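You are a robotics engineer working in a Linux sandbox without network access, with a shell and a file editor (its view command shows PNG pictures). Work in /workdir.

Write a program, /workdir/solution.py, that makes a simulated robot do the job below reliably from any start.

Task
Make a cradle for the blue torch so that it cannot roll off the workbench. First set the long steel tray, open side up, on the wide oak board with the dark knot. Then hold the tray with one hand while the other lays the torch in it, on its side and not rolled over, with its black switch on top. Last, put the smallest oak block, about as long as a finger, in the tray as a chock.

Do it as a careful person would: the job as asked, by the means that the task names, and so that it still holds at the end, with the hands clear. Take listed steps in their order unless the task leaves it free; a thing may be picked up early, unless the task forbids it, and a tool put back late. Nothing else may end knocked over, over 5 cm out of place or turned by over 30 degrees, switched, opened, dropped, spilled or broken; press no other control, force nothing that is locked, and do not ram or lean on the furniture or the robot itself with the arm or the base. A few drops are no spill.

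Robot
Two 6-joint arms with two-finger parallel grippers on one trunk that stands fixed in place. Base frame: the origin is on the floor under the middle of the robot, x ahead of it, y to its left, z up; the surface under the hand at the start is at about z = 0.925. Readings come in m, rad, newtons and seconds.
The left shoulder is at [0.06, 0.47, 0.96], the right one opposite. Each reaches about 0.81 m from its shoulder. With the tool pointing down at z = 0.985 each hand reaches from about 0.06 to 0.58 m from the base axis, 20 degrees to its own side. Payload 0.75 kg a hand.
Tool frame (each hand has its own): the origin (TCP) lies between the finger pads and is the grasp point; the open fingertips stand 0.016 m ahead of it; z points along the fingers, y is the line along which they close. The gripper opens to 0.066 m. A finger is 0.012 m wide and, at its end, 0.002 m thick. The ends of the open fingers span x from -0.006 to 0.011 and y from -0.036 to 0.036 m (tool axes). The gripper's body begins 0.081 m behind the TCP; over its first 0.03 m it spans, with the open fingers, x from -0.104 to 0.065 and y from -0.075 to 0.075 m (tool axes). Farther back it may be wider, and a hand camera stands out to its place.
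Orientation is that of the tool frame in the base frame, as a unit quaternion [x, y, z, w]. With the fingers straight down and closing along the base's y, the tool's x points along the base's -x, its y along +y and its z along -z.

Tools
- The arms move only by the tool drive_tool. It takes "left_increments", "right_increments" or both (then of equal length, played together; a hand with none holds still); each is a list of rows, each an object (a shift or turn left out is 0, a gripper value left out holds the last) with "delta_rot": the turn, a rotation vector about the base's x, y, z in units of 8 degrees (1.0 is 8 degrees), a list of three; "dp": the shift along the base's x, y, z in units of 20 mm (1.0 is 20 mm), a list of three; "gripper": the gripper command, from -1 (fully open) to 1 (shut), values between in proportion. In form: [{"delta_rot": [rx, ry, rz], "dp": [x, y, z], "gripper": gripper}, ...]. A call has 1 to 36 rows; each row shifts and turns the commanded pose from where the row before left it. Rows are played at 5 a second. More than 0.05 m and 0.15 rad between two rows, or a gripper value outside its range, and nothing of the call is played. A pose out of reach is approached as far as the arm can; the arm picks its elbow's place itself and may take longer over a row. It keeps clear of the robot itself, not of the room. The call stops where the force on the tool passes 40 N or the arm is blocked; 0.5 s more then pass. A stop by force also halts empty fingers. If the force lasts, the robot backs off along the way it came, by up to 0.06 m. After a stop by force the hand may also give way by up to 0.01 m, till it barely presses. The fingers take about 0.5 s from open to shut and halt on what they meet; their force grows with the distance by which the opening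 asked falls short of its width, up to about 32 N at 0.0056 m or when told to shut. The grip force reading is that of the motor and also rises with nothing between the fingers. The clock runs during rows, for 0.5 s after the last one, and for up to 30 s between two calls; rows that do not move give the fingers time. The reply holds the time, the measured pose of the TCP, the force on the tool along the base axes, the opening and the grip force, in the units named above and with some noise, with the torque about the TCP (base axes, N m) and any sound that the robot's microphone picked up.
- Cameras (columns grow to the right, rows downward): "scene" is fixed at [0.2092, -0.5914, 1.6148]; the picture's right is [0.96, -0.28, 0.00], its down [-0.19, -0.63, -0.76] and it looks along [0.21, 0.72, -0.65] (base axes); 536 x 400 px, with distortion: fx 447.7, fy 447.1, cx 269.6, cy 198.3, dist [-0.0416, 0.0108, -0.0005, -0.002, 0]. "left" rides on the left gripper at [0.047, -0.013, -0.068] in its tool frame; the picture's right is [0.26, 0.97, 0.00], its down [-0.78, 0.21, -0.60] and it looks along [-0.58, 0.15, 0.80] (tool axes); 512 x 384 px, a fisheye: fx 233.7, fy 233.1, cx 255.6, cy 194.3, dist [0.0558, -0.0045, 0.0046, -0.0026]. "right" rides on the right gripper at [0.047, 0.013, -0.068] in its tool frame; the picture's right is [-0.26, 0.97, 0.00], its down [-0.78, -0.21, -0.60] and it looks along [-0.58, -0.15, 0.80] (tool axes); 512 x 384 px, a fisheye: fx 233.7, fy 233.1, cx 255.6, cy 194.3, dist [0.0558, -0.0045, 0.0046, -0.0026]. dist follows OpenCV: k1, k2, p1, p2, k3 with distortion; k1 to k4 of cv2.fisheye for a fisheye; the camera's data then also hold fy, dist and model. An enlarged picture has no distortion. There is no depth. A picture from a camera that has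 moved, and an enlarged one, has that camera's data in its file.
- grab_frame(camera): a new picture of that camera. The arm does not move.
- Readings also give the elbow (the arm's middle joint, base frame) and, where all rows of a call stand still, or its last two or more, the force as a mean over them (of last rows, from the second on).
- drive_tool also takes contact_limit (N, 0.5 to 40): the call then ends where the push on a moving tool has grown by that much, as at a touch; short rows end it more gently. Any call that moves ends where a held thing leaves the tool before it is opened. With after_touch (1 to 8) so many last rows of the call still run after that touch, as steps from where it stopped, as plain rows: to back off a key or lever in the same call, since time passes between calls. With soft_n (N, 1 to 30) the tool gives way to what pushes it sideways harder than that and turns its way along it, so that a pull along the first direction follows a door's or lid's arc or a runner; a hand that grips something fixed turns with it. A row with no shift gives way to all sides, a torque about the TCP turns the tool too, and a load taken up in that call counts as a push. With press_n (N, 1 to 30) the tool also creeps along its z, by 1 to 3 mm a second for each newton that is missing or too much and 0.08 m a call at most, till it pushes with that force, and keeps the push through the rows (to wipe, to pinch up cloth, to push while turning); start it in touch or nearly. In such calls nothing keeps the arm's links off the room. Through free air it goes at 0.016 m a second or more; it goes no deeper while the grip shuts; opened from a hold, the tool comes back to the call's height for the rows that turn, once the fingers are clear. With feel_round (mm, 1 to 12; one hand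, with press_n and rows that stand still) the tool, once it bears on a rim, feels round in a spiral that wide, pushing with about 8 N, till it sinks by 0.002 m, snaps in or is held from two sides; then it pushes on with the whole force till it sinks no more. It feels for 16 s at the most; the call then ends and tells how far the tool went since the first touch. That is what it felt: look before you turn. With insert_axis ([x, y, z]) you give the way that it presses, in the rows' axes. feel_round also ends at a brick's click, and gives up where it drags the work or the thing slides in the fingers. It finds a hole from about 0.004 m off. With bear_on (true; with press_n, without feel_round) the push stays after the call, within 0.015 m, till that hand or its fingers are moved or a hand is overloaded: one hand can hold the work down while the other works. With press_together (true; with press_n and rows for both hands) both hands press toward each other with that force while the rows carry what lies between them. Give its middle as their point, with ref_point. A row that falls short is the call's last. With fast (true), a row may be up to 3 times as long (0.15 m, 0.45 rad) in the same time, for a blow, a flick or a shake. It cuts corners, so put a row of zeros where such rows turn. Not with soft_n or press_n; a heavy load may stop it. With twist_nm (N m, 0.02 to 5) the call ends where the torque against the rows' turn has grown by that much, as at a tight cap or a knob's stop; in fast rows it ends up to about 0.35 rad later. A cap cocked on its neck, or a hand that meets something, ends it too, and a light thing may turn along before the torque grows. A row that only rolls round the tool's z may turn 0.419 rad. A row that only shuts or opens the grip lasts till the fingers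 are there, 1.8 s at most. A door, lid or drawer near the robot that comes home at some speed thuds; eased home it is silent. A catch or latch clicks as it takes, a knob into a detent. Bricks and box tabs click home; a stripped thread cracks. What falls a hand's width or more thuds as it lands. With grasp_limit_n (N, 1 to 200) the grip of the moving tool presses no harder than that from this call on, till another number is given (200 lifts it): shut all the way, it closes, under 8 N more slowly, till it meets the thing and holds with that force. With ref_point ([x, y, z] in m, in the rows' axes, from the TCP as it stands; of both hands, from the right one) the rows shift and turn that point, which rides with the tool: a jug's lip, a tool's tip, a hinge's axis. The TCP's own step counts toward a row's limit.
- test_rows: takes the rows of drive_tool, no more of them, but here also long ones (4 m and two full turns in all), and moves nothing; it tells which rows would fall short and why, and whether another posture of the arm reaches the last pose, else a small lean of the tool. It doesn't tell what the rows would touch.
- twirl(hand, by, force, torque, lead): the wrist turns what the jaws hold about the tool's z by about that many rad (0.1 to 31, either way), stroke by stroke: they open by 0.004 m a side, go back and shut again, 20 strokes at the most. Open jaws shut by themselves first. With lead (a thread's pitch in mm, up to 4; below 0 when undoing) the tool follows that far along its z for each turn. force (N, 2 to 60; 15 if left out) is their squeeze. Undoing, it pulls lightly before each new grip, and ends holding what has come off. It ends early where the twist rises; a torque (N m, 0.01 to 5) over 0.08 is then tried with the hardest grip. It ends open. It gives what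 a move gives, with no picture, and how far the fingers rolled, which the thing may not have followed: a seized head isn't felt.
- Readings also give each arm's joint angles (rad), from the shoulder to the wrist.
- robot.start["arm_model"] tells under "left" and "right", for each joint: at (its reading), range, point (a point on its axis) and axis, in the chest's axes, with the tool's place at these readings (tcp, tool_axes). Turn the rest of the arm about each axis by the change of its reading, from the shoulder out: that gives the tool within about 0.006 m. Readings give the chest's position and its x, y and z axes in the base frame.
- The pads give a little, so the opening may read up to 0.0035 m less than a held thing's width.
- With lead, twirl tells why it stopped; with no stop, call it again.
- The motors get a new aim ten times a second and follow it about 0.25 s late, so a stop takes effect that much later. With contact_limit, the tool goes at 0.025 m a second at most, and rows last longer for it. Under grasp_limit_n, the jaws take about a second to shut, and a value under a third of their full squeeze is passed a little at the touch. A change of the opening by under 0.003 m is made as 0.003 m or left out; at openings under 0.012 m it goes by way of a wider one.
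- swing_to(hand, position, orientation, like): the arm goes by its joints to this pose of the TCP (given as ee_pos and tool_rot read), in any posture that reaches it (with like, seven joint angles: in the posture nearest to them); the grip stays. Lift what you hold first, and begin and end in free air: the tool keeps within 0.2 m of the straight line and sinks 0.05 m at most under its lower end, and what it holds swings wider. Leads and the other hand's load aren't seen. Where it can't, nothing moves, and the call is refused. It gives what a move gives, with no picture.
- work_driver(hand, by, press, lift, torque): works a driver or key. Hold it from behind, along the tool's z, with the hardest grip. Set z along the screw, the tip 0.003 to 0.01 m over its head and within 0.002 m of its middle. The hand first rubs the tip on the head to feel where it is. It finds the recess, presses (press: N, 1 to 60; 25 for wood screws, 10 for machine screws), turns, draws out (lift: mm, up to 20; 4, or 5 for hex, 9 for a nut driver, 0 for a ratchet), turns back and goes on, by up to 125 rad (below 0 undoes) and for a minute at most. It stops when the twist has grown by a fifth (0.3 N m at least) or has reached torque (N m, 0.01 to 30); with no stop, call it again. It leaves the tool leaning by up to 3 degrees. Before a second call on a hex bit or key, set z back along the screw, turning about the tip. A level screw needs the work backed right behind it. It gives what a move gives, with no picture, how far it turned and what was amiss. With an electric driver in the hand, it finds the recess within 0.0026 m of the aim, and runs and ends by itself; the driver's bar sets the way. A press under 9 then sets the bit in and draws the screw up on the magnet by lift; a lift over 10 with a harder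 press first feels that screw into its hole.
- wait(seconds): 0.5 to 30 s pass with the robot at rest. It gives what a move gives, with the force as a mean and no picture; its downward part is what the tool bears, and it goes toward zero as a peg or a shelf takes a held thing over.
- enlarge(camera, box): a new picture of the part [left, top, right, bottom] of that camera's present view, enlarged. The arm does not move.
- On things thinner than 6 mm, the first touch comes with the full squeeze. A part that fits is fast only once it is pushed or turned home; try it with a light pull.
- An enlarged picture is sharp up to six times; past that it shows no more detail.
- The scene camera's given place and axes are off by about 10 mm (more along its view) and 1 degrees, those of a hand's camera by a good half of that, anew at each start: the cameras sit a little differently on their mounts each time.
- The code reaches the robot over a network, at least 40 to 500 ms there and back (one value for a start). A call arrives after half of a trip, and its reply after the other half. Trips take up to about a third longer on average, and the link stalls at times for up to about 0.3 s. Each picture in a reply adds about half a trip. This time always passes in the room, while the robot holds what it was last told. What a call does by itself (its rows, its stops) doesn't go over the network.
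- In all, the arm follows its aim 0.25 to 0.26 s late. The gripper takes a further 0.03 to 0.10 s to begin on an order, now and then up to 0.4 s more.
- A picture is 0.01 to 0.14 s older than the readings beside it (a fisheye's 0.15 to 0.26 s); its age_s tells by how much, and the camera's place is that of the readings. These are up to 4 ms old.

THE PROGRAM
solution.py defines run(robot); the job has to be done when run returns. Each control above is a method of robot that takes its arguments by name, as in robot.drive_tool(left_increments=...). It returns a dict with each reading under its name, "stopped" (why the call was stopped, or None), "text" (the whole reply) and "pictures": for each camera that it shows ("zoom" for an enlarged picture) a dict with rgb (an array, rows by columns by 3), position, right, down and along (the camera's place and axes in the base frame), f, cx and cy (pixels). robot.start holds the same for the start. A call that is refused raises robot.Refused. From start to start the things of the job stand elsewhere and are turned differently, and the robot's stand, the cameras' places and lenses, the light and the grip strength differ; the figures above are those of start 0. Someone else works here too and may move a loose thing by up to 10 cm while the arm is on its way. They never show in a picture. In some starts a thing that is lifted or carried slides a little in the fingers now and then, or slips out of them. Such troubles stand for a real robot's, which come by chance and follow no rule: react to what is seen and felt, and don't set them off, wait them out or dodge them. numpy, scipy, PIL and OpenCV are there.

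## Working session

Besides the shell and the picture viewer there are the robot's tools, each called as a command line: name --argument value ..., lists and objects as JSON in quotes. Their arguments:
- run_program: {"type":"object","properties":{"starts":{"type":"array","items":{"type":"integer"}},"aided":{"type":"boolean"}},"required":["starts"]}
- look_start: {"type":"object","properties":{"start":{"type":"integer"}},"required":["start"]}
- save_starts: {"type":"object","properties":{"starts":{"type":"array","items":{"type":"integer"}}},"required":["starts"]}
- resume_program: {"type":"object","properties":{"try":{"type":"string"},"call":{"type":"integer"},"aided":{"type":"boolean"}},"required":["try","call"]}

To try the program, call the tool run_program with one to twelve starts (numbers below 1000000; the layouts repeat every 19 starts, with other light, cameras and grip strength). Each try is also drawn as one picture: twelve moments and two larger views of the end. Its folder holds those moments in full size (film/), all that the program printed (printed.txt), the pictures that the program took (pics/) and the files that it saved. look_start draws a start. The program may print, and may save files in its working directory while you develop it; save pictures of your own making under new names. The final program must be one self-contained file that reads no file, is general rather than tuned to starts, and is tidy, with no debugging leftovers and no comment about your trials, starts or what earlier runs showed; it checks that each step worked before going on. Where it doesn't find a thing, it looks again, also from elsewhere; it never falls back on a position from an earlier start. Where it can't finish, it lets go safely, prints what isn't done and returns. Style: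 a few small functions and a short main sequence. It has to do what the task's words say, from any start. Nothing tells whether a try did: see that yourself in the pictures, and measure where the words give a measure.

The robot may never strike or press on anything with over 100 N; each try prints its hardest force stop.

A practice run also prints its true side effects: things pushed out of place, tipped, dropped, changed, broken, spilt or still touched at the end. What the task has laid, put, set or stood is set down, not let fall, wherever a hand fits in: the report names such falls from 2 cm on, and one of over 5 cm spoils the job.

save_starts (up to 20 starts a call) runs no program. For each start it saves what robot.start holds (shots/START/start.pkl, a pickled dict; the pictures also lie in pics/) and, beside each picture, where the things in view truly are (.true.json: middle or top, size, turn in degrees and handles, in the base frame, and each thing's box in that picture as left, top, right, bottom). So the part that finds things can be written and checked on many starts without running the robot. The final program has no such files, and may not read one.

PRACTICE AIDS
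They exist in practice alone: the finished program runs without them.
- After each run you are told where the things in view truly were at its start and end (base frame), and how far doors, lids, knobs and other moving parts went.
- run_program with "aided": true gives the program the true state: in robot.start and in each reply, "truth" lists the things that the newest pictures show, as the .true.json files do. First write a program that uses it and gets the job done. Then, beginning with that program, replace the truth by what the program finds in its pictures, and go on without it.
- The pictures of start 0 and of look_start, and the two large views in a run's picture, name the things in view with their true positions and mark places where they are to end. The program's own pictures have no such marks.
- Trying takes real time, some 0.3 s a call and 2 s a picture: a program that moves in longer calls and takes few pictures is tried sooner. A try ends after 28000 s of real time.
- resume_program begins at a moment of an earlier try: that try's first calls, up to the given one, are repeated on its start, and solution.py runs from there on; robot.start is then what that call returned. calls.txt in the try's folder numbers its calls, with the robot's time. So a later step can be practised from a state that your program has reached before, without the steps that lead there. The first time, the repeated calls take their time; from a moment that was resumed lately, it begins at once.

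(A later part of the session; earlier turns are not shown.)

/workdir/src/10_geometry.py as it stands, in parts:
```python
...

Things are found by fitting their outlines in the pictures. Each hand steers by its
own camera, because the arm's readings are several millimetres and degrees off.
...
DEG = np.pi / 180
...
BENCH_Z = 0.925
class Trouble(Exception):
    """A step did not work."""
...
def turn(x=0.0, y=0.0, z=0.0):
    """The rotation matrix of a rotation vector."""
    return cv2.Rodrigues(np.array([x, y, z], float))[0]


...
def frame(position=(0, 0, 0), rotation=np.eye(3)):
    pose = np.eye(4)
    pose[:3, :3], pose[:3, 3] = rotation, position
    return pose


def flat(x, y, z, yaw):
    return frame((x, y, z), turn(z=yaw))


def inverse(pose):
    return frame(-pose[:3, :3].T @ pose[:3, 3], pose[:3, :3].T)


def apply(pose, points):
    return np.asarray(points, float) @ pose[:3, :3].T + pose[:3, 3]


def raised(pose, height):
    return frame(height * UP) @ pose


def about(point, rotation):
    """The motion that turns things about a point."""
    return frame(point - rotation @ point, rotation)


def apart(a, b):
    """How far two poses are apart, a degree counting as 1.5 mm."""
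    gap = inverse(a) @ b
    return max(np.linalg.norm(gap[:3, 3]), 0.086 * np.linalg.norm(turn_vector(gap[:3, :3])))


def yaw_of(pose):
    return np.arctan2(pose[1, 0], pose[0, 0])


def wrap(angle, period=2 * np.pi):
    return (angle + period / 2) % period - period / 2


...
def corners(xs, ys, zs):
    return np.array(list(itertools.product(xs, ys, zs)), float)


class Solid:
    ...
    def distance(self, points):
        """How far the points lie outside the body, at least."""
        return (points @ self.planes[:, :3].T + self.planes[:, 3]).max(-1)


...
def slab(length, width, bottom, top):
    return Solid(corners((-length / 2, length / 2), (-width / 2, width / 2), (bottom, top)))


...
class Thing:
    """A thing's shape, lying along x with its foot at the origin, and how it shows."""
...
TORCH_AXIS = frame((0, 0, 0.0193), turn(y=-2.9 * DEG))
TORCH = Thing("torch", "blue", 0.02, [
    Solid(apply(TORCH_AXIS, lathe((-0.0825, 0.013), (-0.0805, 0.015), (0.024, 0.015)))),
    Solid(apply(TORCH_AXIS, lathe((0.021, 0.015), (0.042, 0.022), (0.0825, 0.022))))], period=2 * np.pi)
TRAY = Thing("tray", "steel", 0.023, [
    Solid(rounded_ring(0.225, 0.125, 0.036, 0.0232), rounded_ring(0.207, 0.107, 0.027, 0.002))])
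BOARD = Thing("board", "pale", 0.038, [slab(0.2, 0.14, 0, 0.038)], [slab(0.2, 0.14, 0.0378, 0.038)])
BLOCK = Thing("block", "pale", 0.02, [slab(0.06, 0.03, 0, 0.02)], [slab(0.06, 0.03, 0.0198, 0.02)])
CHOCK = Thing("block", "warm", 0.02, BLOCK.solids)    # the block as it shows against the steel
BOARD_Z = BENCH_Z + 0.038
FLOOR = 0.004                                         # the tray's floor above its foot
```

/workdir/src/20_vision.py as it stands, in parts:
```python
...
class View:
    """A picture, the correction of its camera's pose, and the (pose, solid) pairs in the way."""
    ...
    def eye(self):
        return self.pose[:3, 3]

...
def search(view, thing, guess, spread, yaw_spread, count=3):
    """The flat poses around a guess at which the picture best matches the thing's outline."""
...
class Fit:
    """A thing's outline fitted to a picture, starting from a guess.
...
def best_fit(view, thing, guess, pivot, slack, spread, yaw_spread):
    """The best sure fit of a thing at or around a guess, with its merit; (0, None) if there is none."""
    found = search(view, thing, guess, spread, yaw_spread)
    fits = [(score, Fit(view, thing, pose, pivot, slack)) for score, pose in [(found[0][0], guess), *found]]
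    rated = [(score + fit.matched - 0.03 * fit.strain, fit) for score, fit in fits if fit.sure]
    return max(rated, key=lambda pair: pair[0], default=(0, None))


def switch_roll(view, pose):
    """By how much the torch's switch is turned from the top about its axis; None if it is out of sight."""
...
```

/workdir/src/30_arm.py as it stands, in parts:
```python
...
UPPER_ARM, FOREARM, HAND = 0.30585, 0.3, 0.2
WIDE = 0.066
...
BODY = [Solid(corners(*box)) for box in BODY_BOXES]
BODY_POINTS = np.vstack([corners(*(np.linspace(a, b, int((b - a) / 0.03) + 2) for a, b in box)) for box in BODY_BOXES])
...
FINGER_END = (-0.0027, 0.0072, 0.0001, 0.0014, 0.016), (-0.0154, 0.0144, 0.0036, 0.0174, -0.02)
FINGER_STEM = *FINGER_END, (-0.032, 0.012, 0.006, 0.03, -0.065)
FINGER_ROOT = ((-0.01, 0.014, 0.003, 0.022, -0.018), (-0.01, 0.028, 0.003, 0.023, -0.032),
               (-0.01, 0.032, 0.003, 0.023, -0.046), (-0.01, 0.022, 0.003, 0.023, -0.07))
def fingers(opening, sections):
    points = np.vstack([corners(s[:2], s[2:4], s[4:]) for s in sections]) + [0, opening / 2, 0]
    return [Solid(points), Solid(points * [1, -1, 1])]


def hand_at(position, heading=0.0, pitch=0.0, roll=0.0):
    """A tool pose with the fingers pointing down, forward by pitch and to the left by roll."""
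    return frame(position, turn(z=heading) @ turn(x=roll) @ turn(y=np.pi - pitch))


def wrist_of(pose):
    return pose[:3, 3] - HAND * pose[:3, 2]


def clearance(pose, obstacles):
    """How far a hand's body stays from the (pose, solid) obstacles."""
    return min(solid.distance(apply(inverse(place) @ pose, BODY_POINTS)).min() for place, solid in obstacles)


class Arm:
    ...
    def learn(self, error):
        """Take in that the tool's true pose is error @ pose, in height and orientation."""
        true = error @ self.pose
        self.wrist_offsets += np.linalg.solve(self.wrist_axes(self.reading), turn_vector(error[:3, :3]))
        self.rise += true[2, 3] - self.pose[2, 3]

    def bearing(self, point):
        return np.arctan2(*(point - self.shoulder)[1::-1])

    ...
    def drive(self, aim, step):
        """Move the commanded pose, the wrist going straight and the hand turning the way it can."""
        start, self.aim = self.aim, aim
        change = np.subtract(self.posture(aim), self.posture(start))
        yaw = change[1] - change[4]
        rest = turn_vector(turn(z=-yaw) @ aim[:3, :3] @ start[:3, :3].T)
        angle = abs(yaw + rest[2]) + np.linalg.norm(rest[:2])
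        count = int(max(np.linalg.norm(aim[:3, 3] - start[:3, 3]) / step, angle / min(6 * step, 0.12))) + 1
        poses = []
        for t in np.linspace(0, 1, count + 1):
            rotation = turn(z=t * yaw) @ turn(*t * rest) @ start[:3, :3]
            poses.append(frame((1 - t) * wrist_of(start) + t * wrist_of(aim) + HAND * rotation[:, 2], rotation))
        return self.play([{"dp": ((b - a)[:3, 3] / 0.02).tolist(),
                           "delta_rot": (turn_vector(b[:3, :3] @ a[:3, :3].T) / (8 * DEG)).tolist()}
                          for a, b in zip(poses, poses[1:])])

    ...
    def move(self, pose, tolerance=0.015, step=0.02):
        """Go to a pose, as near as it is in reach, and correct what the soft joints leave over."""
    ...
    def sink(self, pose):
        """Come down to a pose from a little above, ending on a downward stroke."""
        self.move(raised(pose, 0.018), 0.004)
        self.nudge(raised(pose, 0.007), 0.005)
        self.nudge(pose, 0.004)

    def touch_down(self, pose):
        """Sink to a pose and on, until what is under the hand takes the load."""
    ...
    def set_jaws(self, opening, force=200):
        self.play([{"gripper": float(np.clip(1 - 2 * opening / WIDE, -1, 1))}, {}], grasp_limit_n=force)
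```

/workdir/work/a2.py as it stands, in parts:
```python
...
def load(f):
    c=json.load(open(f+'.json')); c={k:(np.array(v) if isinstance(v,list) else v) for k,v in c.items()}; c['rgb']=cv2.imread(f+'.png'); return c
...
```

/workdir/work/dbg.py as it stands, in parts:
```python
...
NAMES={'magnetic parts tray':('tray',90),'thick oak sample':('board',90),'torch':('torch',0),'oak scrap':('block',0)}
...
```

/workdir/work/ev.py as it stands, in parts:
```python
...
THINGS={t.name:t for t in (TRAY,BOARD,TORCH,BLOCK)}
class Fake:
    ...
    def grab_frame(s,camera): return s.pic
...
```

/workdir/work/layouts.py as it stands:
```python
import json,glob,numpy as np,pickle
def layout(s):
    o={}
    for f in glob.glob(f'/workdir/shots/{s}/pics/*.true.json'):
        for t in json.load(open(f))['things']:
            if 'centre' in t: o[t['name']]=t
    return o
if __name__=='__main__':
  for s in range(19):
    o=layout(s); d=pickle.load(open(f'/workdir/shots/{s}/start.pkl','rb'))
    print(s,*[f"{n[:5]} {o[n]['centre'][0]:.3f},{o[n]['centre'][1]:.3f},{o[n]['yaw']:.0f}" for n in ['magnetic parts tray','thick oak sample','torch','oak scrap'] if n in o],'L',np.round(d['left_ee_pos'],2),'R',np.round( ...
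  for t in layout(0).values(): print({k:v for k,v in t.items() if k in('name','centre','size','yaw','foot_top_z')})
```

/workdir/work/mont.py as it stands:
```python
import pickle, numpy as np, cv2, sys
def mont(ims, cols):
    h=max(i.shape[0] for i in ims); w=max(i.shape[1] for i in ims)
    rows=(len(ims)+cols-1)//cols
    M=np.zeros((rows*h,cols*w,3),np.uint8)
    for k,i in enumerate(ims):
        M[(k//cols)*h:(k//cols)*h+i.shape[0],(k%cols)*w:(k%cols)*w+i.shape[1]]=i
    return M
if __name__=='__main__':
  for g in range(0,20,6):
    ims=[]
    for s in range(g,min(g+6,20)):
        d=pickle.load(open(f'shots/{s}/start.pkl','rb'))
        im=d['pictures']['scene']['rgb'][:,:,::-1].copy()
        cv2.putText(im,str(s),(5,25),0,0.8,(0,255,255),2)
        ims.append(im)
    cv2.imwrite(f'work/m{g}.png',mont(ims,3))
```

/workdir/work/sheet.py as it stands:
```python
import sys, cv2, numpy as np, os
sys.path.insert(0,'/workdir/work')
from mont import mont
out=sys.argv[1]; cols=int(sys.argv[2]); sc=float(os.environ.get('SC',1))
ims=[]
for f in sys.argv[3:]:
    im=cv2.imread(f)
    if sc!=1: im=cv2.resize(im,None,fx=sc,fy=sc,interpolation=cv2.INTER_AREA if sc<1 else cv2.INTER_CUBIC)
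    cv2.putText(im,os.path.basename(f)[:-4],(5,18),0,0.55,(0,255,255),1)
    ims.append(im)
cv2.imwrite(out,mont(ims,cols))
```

```bash
cd /workdir
python3 - <<'E'
import re
p='src/30_arm.py'; s=open(p).read()
s=s.replace('''def clearance(pose, obstacles):
    """How far a hand's body stays from the (pose, solid) obstacles."""
    return min(solid.distance(apply(inverse(place) @ pose, BODY_POINTS)).min() for place, solid in obstacles)
''','''def clearance(points, obstacles):
    """How far some points stay from the (pose, solid) obstacles."""
    return min(solid.distance(apply(inverse(place), points)).min() for place, solid in obstacles)
''')
s=s.replace('''            rotation = turn(z=t * yaw) @ turn(*t * rest) @ start[:3, :3]
            poses.append(frame((1 - t) * wrist_of(start) + t * wrist_of(aim) + HAND * rotation[:, 2], rotation))
''','''            rotation = turn(z=t * yaw) @ turn(*t * rest) @ start[:3, :3]
            between = (1 - t) * start + t * aim
            poses.append(frame(between[:3, 3] + HAND * (rotation[:, 2] - between[:3, 2]) * [1, 1, 0], rotation))
''')
s=s.replace('''def hand_at(''','''def finger_points(opening):
    """Points all over the outer parts of both fingers."""
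    tip, stem = (corners(np.linspace(*s[:2], 3), s[2:4], s[4:]) + [0, opening / 2, 0] for s in FINGER_END)
    points = np.vstack(np.linspace(tip, stem, 7))
    return np.vstack([points, points * [1, -1, 1]])


def hand_at(''')
open(p,'w').write(s)

p='src/20_vision.py'; s=open(p).read()
open(p,'w').write(s)

p='src/10_geometry.py'; s=open(p).read()
s=s.replace('''def wrap(angle''','''def levelled(pose, height):
    return flat(*pose[:2, 3], height, yaw_of(pose))


def wrap(angle''')
s+='''

def rolled(angle):
    """The turn of the torch about its own axis."""
    return TORCH_AXIS @ frame(rotation=turn(x=angle)) @ inverse(TORCH_AXIS)
'''
open(p,'w').write(s)
E
cat > src/40_hand.py <<'E'


# ---------------------------------------------------------------- eye and hand together

# How far a fit may slide, turn, rise and tilt from its guess.
UNKNOWN_ARM = 0.02, 0.1, 0.012, 0.06
KNOWN_ARM = 0.02, 0.1, 0.005, 0.004
IN_THE_AIR = 0.01, 0.1, 0.008, 0.1
IN_THE_SCENE = 0.01, 0.1, 0.015, 0.012
# Between which openings the fingers are when they hold each thing.
THICKNESS = {TRAY: (0.001, 0.008), TORCH: (0.024, 0.036), BLOCK: (0.024, 0.042)}


def scene_places(picture, thing, count):
    """The likeliest poses of a thing on the bench, by the scene camera."""
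    view = View(picture)
    found = search(view, thing, flat(0.52, 0, BENCH_Z, 0), (0.3, 0.52), thing.period / 2, count)
    return [Fit(view, thing, pose, view.eye, IN_THE_SCENE, (3, 2, 2)).pose for _, pose in found]


def lies_over(pose, place, half_length, half_width):
    x, y, _ = apply(inverse(place), pose[:3, 3])
    return abs(x) < half_length and abs(y) < half_width


class Hand(Arm):
    """An arm with its camera, and its own idea of where the things are."""

    def __init__(self, robot, side, places):
        super().__init__(robot, side)
        self.places, self.mount, self.other = dict(places), np.eye(4), None
        self.load = self.held = self.origin = None    # the thing it carries, its pose in the hand, where it lay

    def shared(self, pose):
        """A pose as the other hand has it, in this hand's terms."""
        return frame((self.places[BOARD] - self.other.places[BOARD])[:3, 3]) @ pose

    def solids(self, pose):
        jaws = fingers(self.opening, FINGER_STEM) + fingers(self.opening, FINGER_ROOT)
        return [(pose, solid) for solid in jaws + BODY]

    def things(self, *but):
        return [(pose, solid) for thing, pose in self.places.items() if thing not in but for solid in thing.solids]

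    def picture(self):
        return self.robot.grab_frame(camera=self.side)["pictures"][self.side]

    def view(self, thing, picture=None):
        """A view in which to find a thing; the open tray hides only the board."""
        covers = self.things(thing) if thing is BOARD else self.things(thing, TRAY, BOARD)
        covers += self.solids(self.pose)[:4] + self.other.solids(self.shared(self.other.pose))
        return View(picture or self.picture(), self.pose @ self.mount @ inverse(self.reading), covers)

    def calibrate_camera(self):
        """Find how the camera truly sits, from the open fingers against two backgrounds."""
        picture = self.picture()
        view = View({**picture, "rgb": np.maximum(picture["rgb"], self.robot.start["pictures"][self.side]["rgb"])})
        ends = Thing("fingers", "dark", 0, fingers(WIDE, FINGER_END))
        fit = Fit(view, ends, self.reading, view.eye, (0.007, 0.006, 0.007, 0.006), (30, 20, 10, 5, 3))
        if fit.matched > 0.4:
            self.mount = inverse(fit.skew @ fit.pose) @ self.reading

    def get_bearings(self):
        """Learn the errors of the camera and of the arm's readings, by looking at the board."""
        in_scene = self.places[BOARD]
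        self.move(self.vantage(raised(in_scene, BOARD.level), 25))
        self.calibrate_camera()
        for _ in range(2):
            self.spot(BOARD, 25, UNKNOWN_ARM)
            seen = inverse(self.pose) @ self.places[BOARD]
            twist = wrap(yaw_of(in_scene) - yaw_of(self.places[BOARD]), np.pi)
            if abs(twist) < 15 * DEG:
                self.learn(about(self.pose[:3, 3], turn(z=twist)))
                self.places[BOARD] = levelled(self.pose @ seen, BENCH_Z)

    def vantage(self, place, lean, swing=0.0):
        """An easy pose from which the camera sees all round a place."""
        heading = self.bearing(place) + swing
        poses = [hand_at(place[:3, 3], heading, pitch * DEG) @ frame((0.05, 0, -0.19)) for pitch in range(lean, 45, 5)]
        return next((pose for pose in poses if self.effort(pose) < 0.7), poses[-1])

    def level_under(self, thing, pose):
        """The height of what would bear a thing at a pose."""
        if thing in (TORCH, BLOCK) and lies_over(pose, self.places[TRAY], 0.1, 0.052):
            return self.places[TRAY][2, 3] + FLOOR
        return BOARD_Z if thing is not BOARD and lies_over(pose, self.places[BOARD], 0.1, 0.07) else BENCH_Z

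    def find(self, thing, picture, guess, spread, yaw_spread, slack=KNOWN_ARM):
        """Find a thing at rest around a guess, note its place, and learn from it how the hand stands."""
        view, rated = self.view(thing, picture), []
        around = corners(*[np.linspace(-spread, spread, 9)] * 2, [0])
        for level in {self.level_under(thing, frame(step) @ guess) for step in around}:
            looks = CHOCK if thing is BLOCK and level not in (BENCH_Z, BOARD_Z) else thing
            merit, fit = best_fit(view, looks, levelled(guess, level), self.pose[:3, 3], slack, spread, yaw_spread)
            if fit and self.level_under(thing, fit.pose) == level:
                rated.append((merit, fit))
        if not rated:
            return False
        fit = max(rated, key=lambda pair: pair[0])[1]
        seen = inverse(self.pose) @ fit.skew @ fit.pose
        self.learn(inverse(fit.skew))
        self.places[thing] = levelled(self.pose @ seen, fit.pose[2, 3])
        return True

    def track(self, thing, picture=None):
        """Look again at a thing that should be where it was; tells how far off it lies."""
        before = self.places[thing]
        if not self.find(thing, picture, before, 0.025, 0.15):
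            raise Trouble(f"the {thing.name} is not where it was")
        return apart(before, self.places[thing])

    def outlooks(self, thing):
        """Where to look for a thing and from which side: its last place, the scene camera's hints, all over."""
        for swing in (0, 0.7, -0.7):
            yield self.places[thing], swing
        self.park()
        for pose in scene_places(self.robot.grab_frame(camera="scene")["pictures"]["scene"], thing, 3):
            yield pose, 0
        for x, y in itertools.product((0.4, 0.58), (0.0, 0.18, 0.36)):
            yield flat(x, np.copysign(y, self.shoulder[1]), BENCH_Z, 0), 0

    def spot(self, thing, lean=10, slack=KNOWN_ARM):
        """Look for a thing from above until it is found; returns the picture that shows it."""
        for guess, swing in self.outlooks(thing):
            self.move(self.vantage(raised(guess, thing.level), lean, swing))
            picture = self.picture()
            if self.find(thing, picture, guess, 0.15, thing.period / 2, slack):
                return picture
        raise Trouble(f"the {thing.name} is nowhere to be seen")

    def in_the_air(self, thing, picture, guess):
        """The pose of a thing that hangs in the air near a guess."""
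        fit = best_fit(self.view(thing, picture), thing, guess, guess[:3, 3], IN_THE_AIR, 0.025, 0.2)[1]
        if not fit:
            raise Trouble(f"the {thing.name} does not hang as it should")
        return fit.skew @ fit.pose

    def reach_for(self, thing, grip, opening):
        """Bring the open fingers to a grip on a thing, steering by the camera on the way down."""
        self.move(raised(self.places[thing] @ grip, 0.1))
        self.set_jaws(opening)
        self.track(thing)
        for _ in range(4):
            self.move(raised(self.places[thing] @ grip, 0.05), 0.004)
            if self.track(thing) < 0.004:
                return self.sink(self.places[thing] @ grip)
        raise Trouble(f"the {thing.name} keeps moving")

    def clasp(self, thing, force=200):
        """Shut the fingers, and check that what they hold is as thick as expected."""
        self.set_jaws(0, force)
        least, most = THICKNESS[thing]
        if not least < self.opening < most:
            raise Trouble(f"the {self.side} hand missed the {thing.name}")

    def take(self, thing, grip, opening):
        self.reach_for(thing, grip, opening)
        self.clasp(thing)
        self.load, self.origin = thing, self.places[thing]
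        self.held = inverse(self.pose) @ self.origin

    def carry(self, *poses, tolerance=0.015):
        """Take the held thing through poses, checking that it stays in the fingers."""
        thing = self.load
        for pose in poses:
            self.move(pose @ inverse(self.held), tolerance, 0.015)
            self.places[thing] = self.pose @ self.held
            if self.opening < THICKNESS[thing][0]:
                self.load, self.places[thing] = None, levelled(self.places[thing], BENCH_Z)
                raise Trouble(f"the {thing.name} slipped out of the fingers")

    def set_down(self, pose, gap):
        """Lower the held thing to a pose until it rests, and let go of it."""
        self.touch_down(pose @ inverse(self.held))
        self.places[self.load] = levelled(self.pose @ self.held, pose[2, 3])
        self.let_go(gap)

    def let_go(self, gap):
        """Open the fingers by a gap and draw them up."""
        self.set_jaws(self.opening + gap)
        self.load = None
        self.move(raised(self.pose, 0.06), step=0.01)

    def park(self):
        """Rise clear of the things and draw back toward the shoulder."""
        self.move(raised(self.pose, max(BENCH_Z + 0.17 - self.pose[2, 3], 0)))
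        inward = -np.sign(self.shoulder[1])
        self.move(hand_at(self.shoulder + [0.25, 0.15 * inward, 0.17], 0.5 * inward))
        self.set_jaws(WIDE)
E
python3 - <<'E'
p='/workdir/src/30_arm.py'; s=open(p).read()
s=s.replace('''    def bearing(self, point):
        return np.arctan2(*(point - self.shoulder)[1::-1])''','''    def bearing(self, place):
        return np.arctan2(*(place[:3, 3] - self.shoulder)[1::-1])''')
open(p,'w').write(s)
p='/workdir/src/20_vision.py'; s=open(p).read()
s=s.replace("found = search(view, thing, guess, spread, yaw_spread)","found = search(view, thing, guess, (spread, spread), yaw_spread)")
open(p,'w').write(s)
E
cat > src/50_plan.py <<'E'


# ---------------------------------------------------------------- planning

BENCH = flat(0.5, 0, 0, 0), slab(3, 3, 0, BENCH_Z)
OPENING = {TRAY: 0.028, TORCH: 0.05, BLOCK: 0.05}
UNFIT = 5    # the cost from which a plan will not do


def cheapest(options):
    """The cheapest of some (cost, choices ...) options."""
    return min(options, key=lambda option: option[0])


def rim_grip(way, pitch):
    """A grip on the tray's left wall, so far along the rim from its middle, leaning as the wall does."""
    bend = max(way - 0.0765, 0) / 0.0345
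    return flat(min(way, 0.0765), 0.0265, 0, -bend) @ hand_at((0, 0.0345, 0.024), 0, pitch, -20 * DEG)


def side_grip(thing, x, heading, pitch, roll=0.0):
    """A grip across the torch or the block, as deep as keeps the fingertips off the ground."""
    height, gap = (0.0197, 0.007) if thing is TORCH else (0.01, 0.005)
    pose = frame((x, 0, height), turn(x=roll)) @ hand_at((0, 0, 0), heading, pitch)
    lowest = apply(pose, finger_points(0.044))[:, 2].min()
    return pose @ frame((0, 0, min((gap - 0.009 * abs(roll) - lowest) / pose[2, 2], 0)))


def reach_cost(hand, pose, hover=0.03):
    effort = max(hand.effort(pose), hand.effort(raised(pose, hover)) - 0.1)
    return effort ** 3 + 40 * max(effort - 0.95, 0)


def room_cost(hand, thing, pose):
    """How tight it is for a hand at a grip on a thing."""
    body = clearance(apply(pose, BODY_POINTS), [BENCH, *hand.things()])
    tips = clearance(apply(pose, finger_points(0.046)), hand.things(thing, TRAY))
    return (max(0.02 - body, 0) / 0.014) ** 2 + (max(0.004 - tips, 0) / 0.006) ** 2


def pose_cost(hand, thing, pose):
    return reach_cost(hand, pose) + room_cost(hand, thing, pose)


def cradle(x):
    """The torch's pose in the tray: on its right side, which leaves room for the chock."""
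    return flat(x, -0.02, FLOOR, 0)


def laying_grips(roll=0.0):
    """The ways to lay the torch: their cost, the grip before and after rolling it upright, and its pose in the tray."""
    for (x, grip_x, cost), pitch in itertools.product([(0, 0.008, 0), (-0.008, 0, 0.5), (-0.012, -0.012, 1.5)],
                                                      np.arange(10, 46, 5) * DEG):
        grip = side_grip(TORCH, grip_x, 0, pitch, roll)
        yield cost + pitch ** 2, grip, rolled(-roll) @ grip, cradle(x)


def plan_tray(left, right):
    """The grip on the tray, and the pose on the board where it suits both arms."""
    board, options = left.places[BOARD], []
    picks = [(reach_cost(left, left.places[TRAY] @ grip, 0.06) + pitch ** 2, grip)
             for pitch in np.arange(15, 36, 10) * DEG for grip in [rim_grip(0, pitch)]]
    lays = [(cost, spot @ grip) for cost, _, grip, spot in laying_grips()]
    for shift, yaw in itertools.product(corners(*[np.linspace(-0.024, 0.024, 5)] * 2, [0]), np.arange(0, 80, 7.5) * DEG):
        goal = flat(*(board[:3, 3] + shift)[:2], BOARD_Z, yaw)
        cost, grip = cheapest((cost + reach_cost(left, goal @ grip), grip) for cost, grip in picks)
        cost += (np.linalg.norm(shift) / 0.025) ** 2 + 0.5 * abs(wrap(yaw - yaw_of(board), np.pi))
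        if not options or cost < cheapest(options)[0]:
            cost += min(extra + reach_cost(right, right.shared(goal) @ lay) for extra, lay in lays)
            options.append((cost, grip, goal))
    return cheapest(options)[1:]


def plan_torch(right, roll):
    """The cost of taking the torch straight to the tray, the two grips, and its pose in the tray."""
    torch, tray = right.places[TORCH], right.places[TRAY]
    return cheapest((cost + pose_cost(right, TORCH, torch @ grip) + UNFIT * (abs(roll) > 25 * DEG)
                     + min(reach_cost(right, tray @ spot @ upright), UNFIT / 2 + 0.1 * reach_cost(right, tray @ spot @ upright)),
                     grip, upright, spot) for cost, grip, upright, spot in laying_grips(roll))


def plan_hold(left, laying):
    """The grip by which to hold the tray, clear of the other hand's pose over it and of what stands behind."""
    tray, options = left.places[TRAY], []
    other = [(tray @ raised(laying, height), solid) for solid in BODY for height in (0, 0.04)]
    for way, pitch in itertools.product(np.arange(0, 0.11, 0.015), np.arange(-20, 30, 10) * DEG):
        pose = tray @ rim_grip(way, pitch)
        body = apply(pose, BODY_POINTS)
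        tight, beyond = max(0.04 - clearance(body, other), 0), max(body[:, 0].max() - tray[0, 3] - 0.1, 0)
        options.append((reach_cost(left, pose) + (tight / 0.02) ** 2 + (beyond / 0.02) ** 2 + pitch ** 2
                        + 20 * max(way - 0.065, 0), rim_grip(way, pitch)))
    return cheapest(options)[1]


def chock_pose(right):
    """The block's pose beside the torch's handle, on the side with more room."""
    torch, tray = right.places[TORCH], right.places[TRAY]
    sides = [torch @ flat(-0.035, side * 0.042, 0, 0) for side in (1, -1)]
    return min(sides, key=lambda pose: abs(apply(inverse(tray), pose[:3, 3])[1]))


def plan_block(right):
    """The cost of taking the block straight to the tray, the grip, and the same grip on its pose there."""
    block, goal = right.places[BLOCK], chock_pose(right)
    return cheapest((pose_cost(right, BLOCK, block @ grip) + pose_cost(right, BLOCK, goal @ there) + pitch ** 2, grip, there)
                    for heading, pitch in itertools.product((0, np.pi), np.arange(0, 46, 5) * DEG)
                    for grip, there in [(side_grip(BLOCK, 0, heading, pitch), side_grip(BLOCK, 0, 0, pitch))])


def plan_regrip(right, thing, roll):
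    """The grips by which to take a thing and to put it down again, rolled back as far as may be."""
    place, options = right.places[thing], []
    for heading, pitch in itertools.product((0, np.pi), np.arange(0, 46, 15) * DEG):
        if thing is TORCH:
            for lean in np.clip(roll / 2, -30 * DEG, 30 * DEG) * np.array([1, 0.5, 0]):
                x = 0.008 if abs(roll - lean) < 40 * DEG else -0.02
                options.append((pitch ** 2 - 3 * abs(lean), side_grip(TORCH, x, heading, pitch, lean),
                                side_grip(TORCH, x, heading, pitch, -lean)))
        else:
            for askew, lean in itertools.product(np.arange(-25, 26, 12.5) * DEG, np.arange(-20, 21, 10) * DEG):
                grip = side_grip(BLOCK, 0, heading + askew, pitch, lean)
                options.append((pitch ** 2 + 4 * askew ** 2 + 10 * lean ** 2, grip, flat(0, 0, 0, -askew) @ grip))
    return cheapest((cost + pose_cost(right, thing, place @ grip), grip, after) for cost, grip, after in options)[1:]


def handy_pose(right, thing, grip):
    """A free pose on the bench to put a thing by a grip, from which it is easy to take to the tray."""
    here, options = right.places[thing], []
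    points = np.vstack([solid.points for solid in thing.solids])
    spots = [here[:3, 3], *corners(np.arange(0.42, 0.55, 0.04), right.places[BOARD][1, 3] - np.arange(0.17, 0.3, 0.04), [0])]
    for (x, y, _), turned in itertools.product(spots, np.arange(-90, 91, 15) * DEG):
        pose = flat(x, y, BENCH_Z, right.bearing(flat(x, y, 0, 0)) + turned)
        tight = max(0.04 - clearance(apply(pose, points), right.things(thing)), 0)
        cost = (tight / 0.012) ** 2 + 4 * np.linalg.norm((pose - here)[:2, 3]) + 20 * max(0.4 - x, 0) + 0.3 * turned ** 2
        if not options or cost < cheapest(options)[0]:
            cost += sum(pose_cost(right, thing, pose @ g) for g in (grip, side_grip(thing, 0, 0, 30 * DEG)))
            options.append((cost, pose))
    return cheapest(options)[1]
E
cat > src/60_job.py <<'E'


# ---------------------------------------------------------------- the job

def torch_roll(right, picture):
    """How far the torch is rolled; if no side shows the switch, it is underneath."""
    for swing in (0.9, -0.9, None):
        roll = switch_roll(right.view(TORCH, picture), right.places[TORCH])
        if roll is not None or swing is None:
            return np.pi if roll is None else roll
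        right.move(right.vantage(raised(right.places[TORCH], TORCH.level), 30, swing))
        picture = right.picture()
        right.track(TORCH, picture)


def rearrange(right, thing, roll=0.0):
    """Put a thing down on the bench so that it is easier to take: nearer, along the arm and less rolled."""
    grip, after = plan_regrip(right, thing, roll)
    right.take(thing, grip, 0.046)
    start, goal = right.origin, handy_pose(right, thing, after)
    height = max(start[2, 3] + 0.04, BENCH_Z + 0.05)
    right.carry(levelled(start, height))
    right.held = right.held @ grip @ inverse(after)
    right.carry(levelled(goal, height))
    right.set_down(goal, 0.016)


def bring_over_tray(right, goal):
    """Lift the load over the tray's rim and bring it in lengthwise."""
    height = goal[2, 3] + 0.045
    lifted = raised(right.pose @ right.held, height - right.origin[2, 3])
    behind = goal @ frame((-0.08, 0, 0))
    right.carry(lifted, *[levelled(behind, height)] * (apart(lifted, goal) > 0.08), levelled(goal, height - 0.01))


def set_tray(left, right):
    left.spot(TRAY)
    grip, goal = plan_tray(left, right)
    left.take(TRAY, grip, OPENING[TRAY])
    left.carry(levelled(left.origin, BOARD_Z + 0.025), raised(goal, 0.025))
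    hanging = right.in_the_air(TRAY, right.picture(), right.shared(left.places[TRAY]))
    left.held = inverse(left.pose) @ left.shared(hanging)
    left.set_down(goal, 0.025)
    right.places[TRAY] = right.shared(left.places[TRAY])


def lay_torch(left, right):
    for _ in range(6):
        roll = torch_roll(right, right.spot(TORCH))
        cost, grip, upright, spot = plan_torch(right, roll)
        if cost < UNFIT:
            break
        rearrange(right, TORCH, roll)
    else:
        raise Trouble("the torch cannot be taken upright")
    right.take(TORCH, grip, OPENING[TORCH])
    right.held = right.held @ rolled(roll)
    left.reach_for(TRAY, plan_hold(left, spot @ upright), OPENING[TRAY])
    left.clasp(TRAY, 6)
    bring_over_tray(right, right.places[TRAY] @ spot)
    picture = right.picture()
    right.places[TORCH] = right.in_the_air(TORCH, picture, right.places[TORCH])
    right.held = inverse(right.pose) @ right.places[TORCH]
    right.track(TRAY, picture)
    right.set_down(right.places[TRAY] @ spot, 0.016)
    left.let_go(0.025)
    left.park()


def put_block(left, right):
    for _ in range(3):
        right.spot(BLOCK)
        cost, grip, there = plan_block(right)
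        if cost < UNFIT:
            break
        rearrange(right, BLOCK)
    else:
        raise Trouble("the block is out of reach")
    right.take(BLOCK, grip, OPENING[BLOCK])
    right.held = right.held @ grip @ inverse(there)
    right.origin = right.pose @ right.held
    bring_over_tray(right, chock_pose(right))
    picture = right.picture()
    right.track(TORCH, picture)
    right.set_down(chock_pose(right), 0.008)


def steps_done(right):
    """How many of the steps hold, as seen from over the board."""
    done = 0
    right.move(right.vantage(raised(right.places[BOARD], 0.05), 25))
    picture = right.picture()
    board = right.places[BOARD]
    if right.find(TRAY, picture, levelled(board, BOARD_Z), 0.05, np.pi / 2):
        tray = right.places[TRAY]
        done = 1
        if right.find(TORCH, picture, tray, 0.04, 0.4):
            roll = switch_roll(right.view(TORCH, picture), right.places[TORCH])
            if roll is not None and abs(roll) < 20 * DEG:
                done = 2
                if right.find(BLOCK, picture, chock_pose(right), 0.05, 0.5):
                    done = 3
    return done


def run(robot):
    places = {thing: scene_places(robot.start["pictures"]["scene"], thing, 1)[0] for thing in (BOARD, TRAY, TORCH, BLOCK)}
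    left, right = Hand(robot, "left", places), Hand(robot, "right", places)
    left.other, right.other = right, left
    left.get_bearings()
    left.spot(TRAY)
    right.get_bearings()
    for step in (set_tray, lay_torch, put_block):
        step(left, right)
        print("done", steps_done(right))
    right.park()
E
python3 work/build.py
cat > work/t_plan.py <<'E'
import sys; sys.path.insert(0,'/workdir/work')
from ev import *
from layouts import layout
import time
def hands(s):
    d=pickle.load(open(f'/workdir/shots/{s}/start.pkl','rb')); o=layout(s)
    P={THINGS[n]:flat(*o[k]['centre'][:2],BENCH_Z,wrap((o[k]['yaw']+a)*DEG,THINGS[n].period)) for k,(n,a) in NAMES.items()}
    rb=Fake(d); L,R=Hand(rb,'left',P),Hand(rb,'right',P); L.other,R.other=R,L
    return L,R
def ang(g):
    z=g[:3,2]; y=g[:3,1]
    return f"x{g[0,3]*1000:.0f} z{g[2,3]*1000:.0f} hd{np.arctan2(-y[0],y[1])/DEG:.0f} p{np.arcsin(g[2,0]/np.hypot(g[2,0],g[2,2]))/-DEG:.0f} r{np.arcsin(y[2])/DEG:.0f}"
if __name__=='__main__':
  for s in map(int,sys.argv[1:] or range(19)):
    L,R=hands(s); t0=time.time()
    g,goal=plan_tray(L,R); B=L.places[BOARD]
    line=f"{s:2d} tray {ang(g)} yaw {yaw_of(goal)/DEG:.0f} (mis {wrap(yaw_of(goal)-yaw_of(B),np.pi)/DEG:.0f}) off {(goal-B)[:2,3]*1000} e {L.effort(raised(L.places[TRAY]@g,.06)):.2f} {L.effort(goal@g):.2f}"
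    L.places[TRAY]=R.places[TRAY]=goal
    for _ in range(3):
        c,g,u,spot=plan_torch(R,0)
        if c<UNFIT: break
        g,a=plan_regrip(R,TORCH,0); p=handy_pose(R,TORCH,a); line+=f"\n     REGRIP c{c:.1f} {ang(g)} -> {(p-R.places[TORCH])[:2,3]*1000} yaw {yaw_of(R.places[TORCH])/DEG:.0f}->{yaw_of(p)/DEG:.0f}\n     "; R.places[TORCH]=p
    h=plan_hold(L,spot@u); cl=clearance(apply(h,BODY_POINTS),[(raised(spot@u,k),b) for b in BODY for k in(0,.04)])
    line+=f" | torch c{c:.1f} {ang(g)} e {R.effort(R.places[TORCH]@g):.2f} {R.effort(goal@spot@u):.2f} | hold {ang(h)} e {L.effort(goal@h):.2f} cl {cl*1000:.0f}"
    R.places[TORCH]=goal@spot
    for _ in range(3):
        c,g,th=plan_block(R)
        if c<UNFIT: break
        g,a=plan_regrip(R,BLOCK,0); p=handy_pose(R,BLOCK,a); line+=f"\n     REGRIP c{c:.1f} {ang(g)} e {R.effort(R.places[BLOCK]@g):.2f} -> {(p-R.places[BLOCK])[:2,3]*1000} yaw {yaw_of(R.places[BLOCK])/DEG:.0f}->{yaw_of(p)/DEG:.0f}\n     "; R.places[BLOCK]=p
    line+=f" | block c{c:.1f} {ang(g)} e {R.effort(R.places[BLOCK]@g):.2f} {R.effort(chock_pose(R)@th):.2f} {time.time()-t0:.1f}s"
    print(line)
E
python3 work/t_plan.py
```

```text
 0 tray x0 z24 hd-0 p25 r-20 yaw 7 (mis 12) off [0. 0.] e 0.00 0.20
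     REGRIP c11.0 x8 z23 hd180 p0 r0 -> [ 46. -32.] yaw -150->77
      | torch c0.4 x5 z24 hd-0 p35 r0 e 0.00 0.23 | hold x45 z24 hd-0 p20 r-20 e 0.75 cl -2 | block c3.0 x7 z22 hd180 p30 r0 e 0.56 0.42 1.1s
 1 tray x0 z24 hd-0 p15 r-20 yaw 38 (mis 34) off [-12. -12.] e 0.00 0.00 | torch c1.2 x4 z23 hd-0 p45 r0 e 0.00 0.72 | hold x60 z24 hd-0 p-10 r-20 e 0.28 cl 30
     REGRIP c30.2 x8 z25 hd167 p32 r-10 e 0.71 -> [-146.  -46.] yaw -74->-28
      | block c3.6 x-9 z22 hd-0 p35 r0 e 0.00 0.69 3.8s
 2 tray x0 z24 hd-0 p15 r-20 yaw 38 (mis -56) off [0. 0.] e 0.00 0.19 | torch c0.2 x6 z24 hd-0 p20 r0 e 0.00 0.23 | hold x45 z24 hd-0 p-10 r-20 e 0.15 cl 11 | block c2.3 x-5 z22 hd-0 p20 r0 e 0.52 0.00 0.9s
 3 tray x0 z24 hd-0 p15 r-20 yaw 38 (mis 38) off [0. 0.] e 0.00 0.00 | torch c2.8 x-15 z24 hd-0 p35 r0 e 0.67 0.75 | hold x60 z24 hd-0 p-10 r-20 e 0.04 cl 33 | block c3.3 x-7 z22 hd-0 p30 r0 e 0.00 0.82 2.5s
 4 tray x0 z24 hd-0 p15 r-20 yaw 30 (mis 38) off [0. 0.] e 0.00 0.00 | torch c2.6 x5 z24 hd-0 p35 r0 e 0.65 0.88 | hold x45 z24 hd-0 p-10 r-20 e 0.00 cl 19 | block c3.6 x-9 z22 hd-0 p35 r0 e 0.51 0.54 2.1s
 5 tray x0 z24 hd-0 p15 r-20 yaw 23 (mis 39) off [0. 0.] e 0.00 0.00 | torch c0.7 x4 z24 hd-0 p40 r0 e 0.15 0.55 | hold x30 z24 hd-0 p-10 r-20 e 0.05 cl 14 | block c3.4 x-7 z22 hd-0 p30 r0 e 0.33 0.83 2.0s
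 6 tray x0 z24 hd-0 p15 r-20 yaw 45 (mis -47) off [-12. -12.] e 0.00 0.00
     REGRIP c9.1 x8 z23 hd180 p0 r0 -> [ 46. -36.] yaw -73->1
      | torch c1.2 x4 z23 hd-0 p45 r0 e 0.00 0.75 | hold x60 z24 hd-0 p-20 r-20 e 0.20 cl 44 | block c3.5 x-9 z22 hd-0 p35 r0 e 0.00 0.61 3.2s
 7 tray x0 z24 hd-0 p15 r-20 yaw 30 (mis 39) off [0. 0.] e 0.00 0.00 | torch c0.8 x4 z23 hd-0 p45 r0 e 0.00 0.38 | hold x45 z24 hd-0 p-10 r-20 e 0.43 cl 21 | block c3.2 x-7 z22 hd-0 p30 r0 e 0.00 0.76 1.8s
 8 tray x0 z24 hd-0 p15 r-20 yaw 15 (mis 0) off [0. 0.] e 0.00 0.04 | torch c0.4 x5 z24 hd-0 p35 r0 e 0.00 0.24 | hold x30 z24 hd-0 p0 r-20 e 0.67 cl 10 | block c2.7 x-6 z23 hd-0 p25 r0 e 0.00 0.59 1.2s
 9 tray x0 z24 hd-0 p15 r-20 yaw 23 (mis 12) off [0. 0.] e 0.00 0.00 | torch c0.7 x4 z24 hd-0 p40 r0 e 0.00 0.57 | hold x30 z24 hd-0 p0 r-20 e 0.38 cl 10 | block c3.3 x-7 z22 hd-0 p30 r0 e 0.00 0.80 1.6s
10 tray x0 z24 hd-0 p15 r-20 yaw 45 (mis -30) off [  0. -12.] e 0.00 0.03 | torch c2.7 x-15 z24 hd-0 p35 r0 e 0.65 0.72 | hold x60 z24 hd-0 p-10 r-20 e 0.21 cl 33 | block c3.1 x-7 z22 hd-0 p30 r0 e 0.39 0.64 2.6s
11 tray x0 z24 hd-0 p25 r-20 yaw 15 (mis -9) off [0. 0.] e 0.00 0.49 | torch c0.6 x5 z24 hd-0 p30 r0 e 0.40 0.51 | hold x45 z24 hd-0 p20 r-20 e 0.91 cl -7
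     REGRIP c18.8 x-14 z23 hd-13 p47 r-10 e 0.30 -> [0. 0.] yaw 77->2
      | block c3.1 x-7 z22 hd-0 p30 r0 e 0.70 0.29 1.4s
12 tray x0 z24 hd-0 p25 r-20 yaw 15 (mis -70) off [-12.  12.] e 0.00 0.86 | torch c0.5 x5 z24 hd-0 p30 r0 e 0.24 0.47 | hold x0 z24 hd-0 p20 r-20 e 0.97 cl -21 | block c2.5 x-6 z23 hd-0 p25 r0 e 0.00 0.47 0.8s
13 tray x0 z24 hd-0 p15 r-20 yaw 45 (mis 4) off [0. 0.] e 0.00 0.00 | torch c1.0 x4 z23 hd-0 p45 r0 e 0.58 0.46 | hold x60 z24 hd-0 p-20 r-20 e 0.02 cl 44 | block c3.0 x-7 z22 hd-0 p30 r0 e 0.12 0.63 1.9s
14 tray x0 z24 hd-0 p15 r-20 yaw 23 (mis 38) off [0. 0.] e 0.00 0.00 | torch c1.6 x-3 z24 hd-0 p35 r0 e 0.65 0.67 | hold x30 z24 hd-0 p-10 r-20 e 0.12 cl 19
     REGRIP c49.0 x8 z24 hd155 p34 r-9 e 0.65 -> [-176.  -27.] yaw -73->-15
      | block c3.3 x-7 z22 hd-0 p30 r0 e 0.00 0.81 2.7s
15 tray x0 z24 hd-0 p25 r-20 yaw 0 (mis 10) off [0. 0.] e 0.00 0.34 | torch c0.3 x5 z24 hd-0 p30 r0 e 0.00 0.30 | hold x15 z24 hd-0 p20 r-20 e 0.67 cl -17
     REGRIP c35.8 x-10 z26 hd13 p35 r20 e 0.55 -> [-129.  -29.] yaw -37->27
      | block c2.7 x-6 z23 hd-0 p25 r0 e 0.00 0.60 1.3s
16 tray x0 z24 hd-0 p15 r-20 yaw 15 (mis 1) off [0. 0.] e 0.00 0.31 | torch c0.3 x6 z25 hd-0 p25 r0 e 0.04 0.31 | hold x45 z24 hd-0 p10 r-20 e 0.73 cl -0 | block c2.4 x-5 z22 hd-0 p20 r0 e 0.43 0.38 0.9s
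17 tray x0 z24 hd-0 p15 r-20 yaw 38 (mis 38) off [-12. -24.] e 0.00 0.00 | torch c2.1 x-4 z23 hd-0 p45 r0 e 0.50 0.87 | hold x60 z24 hd-0 p-10 r-20 e 0.43 cl 41 | block c4.3 x-10 z22 hd-0 p40 r0 e 0.34 0.67 3.3s
18 tray x0 z24 hd-0 p15 r-20 yaw 30 (mis 42) off [0. 0.] e 0.00 0.00 | torch c0.9 x4 z23 hd-0 p45 r0 e 0.25 0.49 | hold x45 z24 hd-0 p-10 r-20 e 0.24 cl 21
     REGRIP c52.8 x13 z23 hd155 p49 r-9 e 0.42 -> [-174.  -89.] yaw -66->-23
      | block c3.5 x-9 z22 hd-0 p35 r0 e 0.00 0.61 2.9s
```

```bash
cd /workdir && ls runs/ && ls runs/008_start18/pics | grep png | head -50; ls runs/008_start18/film
```

```text
002_start14
003_start18
004_start18
007_start18
007_start7
008_start18
009_start18
010_start18
011_start0
011_start1
011_start12
011_start17
011_start2
011_start6
000_left.png
000_right.png
000_scene.png
004_left.png
005_left.png
008_left.png
013_left.png
024_left.png
025_zoom.png
037_left.png
039_left.png
049_left.png
050_zoom.png
062_left.png
066_left.png
075_left.png
076_zoom.png
090_left.png
095_left.png
103_left.png
104_zoom.png
00_0s.png
01_12s.png
02_23s.png
03_37s.png
04_49s.png
05_62s.png
06_74s.png
07_86s.png
08_100s.png
09_112s.png
10_128s.png
11_140s.png
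```

```bash
cd /workdir && python3 work/sheet.py work/s.png 2 runs/008_start18/pics/{025,050,076,104}_zoom.png && python3 -c "
import cv2; print(cv2.imread('/workdir/work/s.png').shape)"
```

```text
(792, 1072, 3)
```

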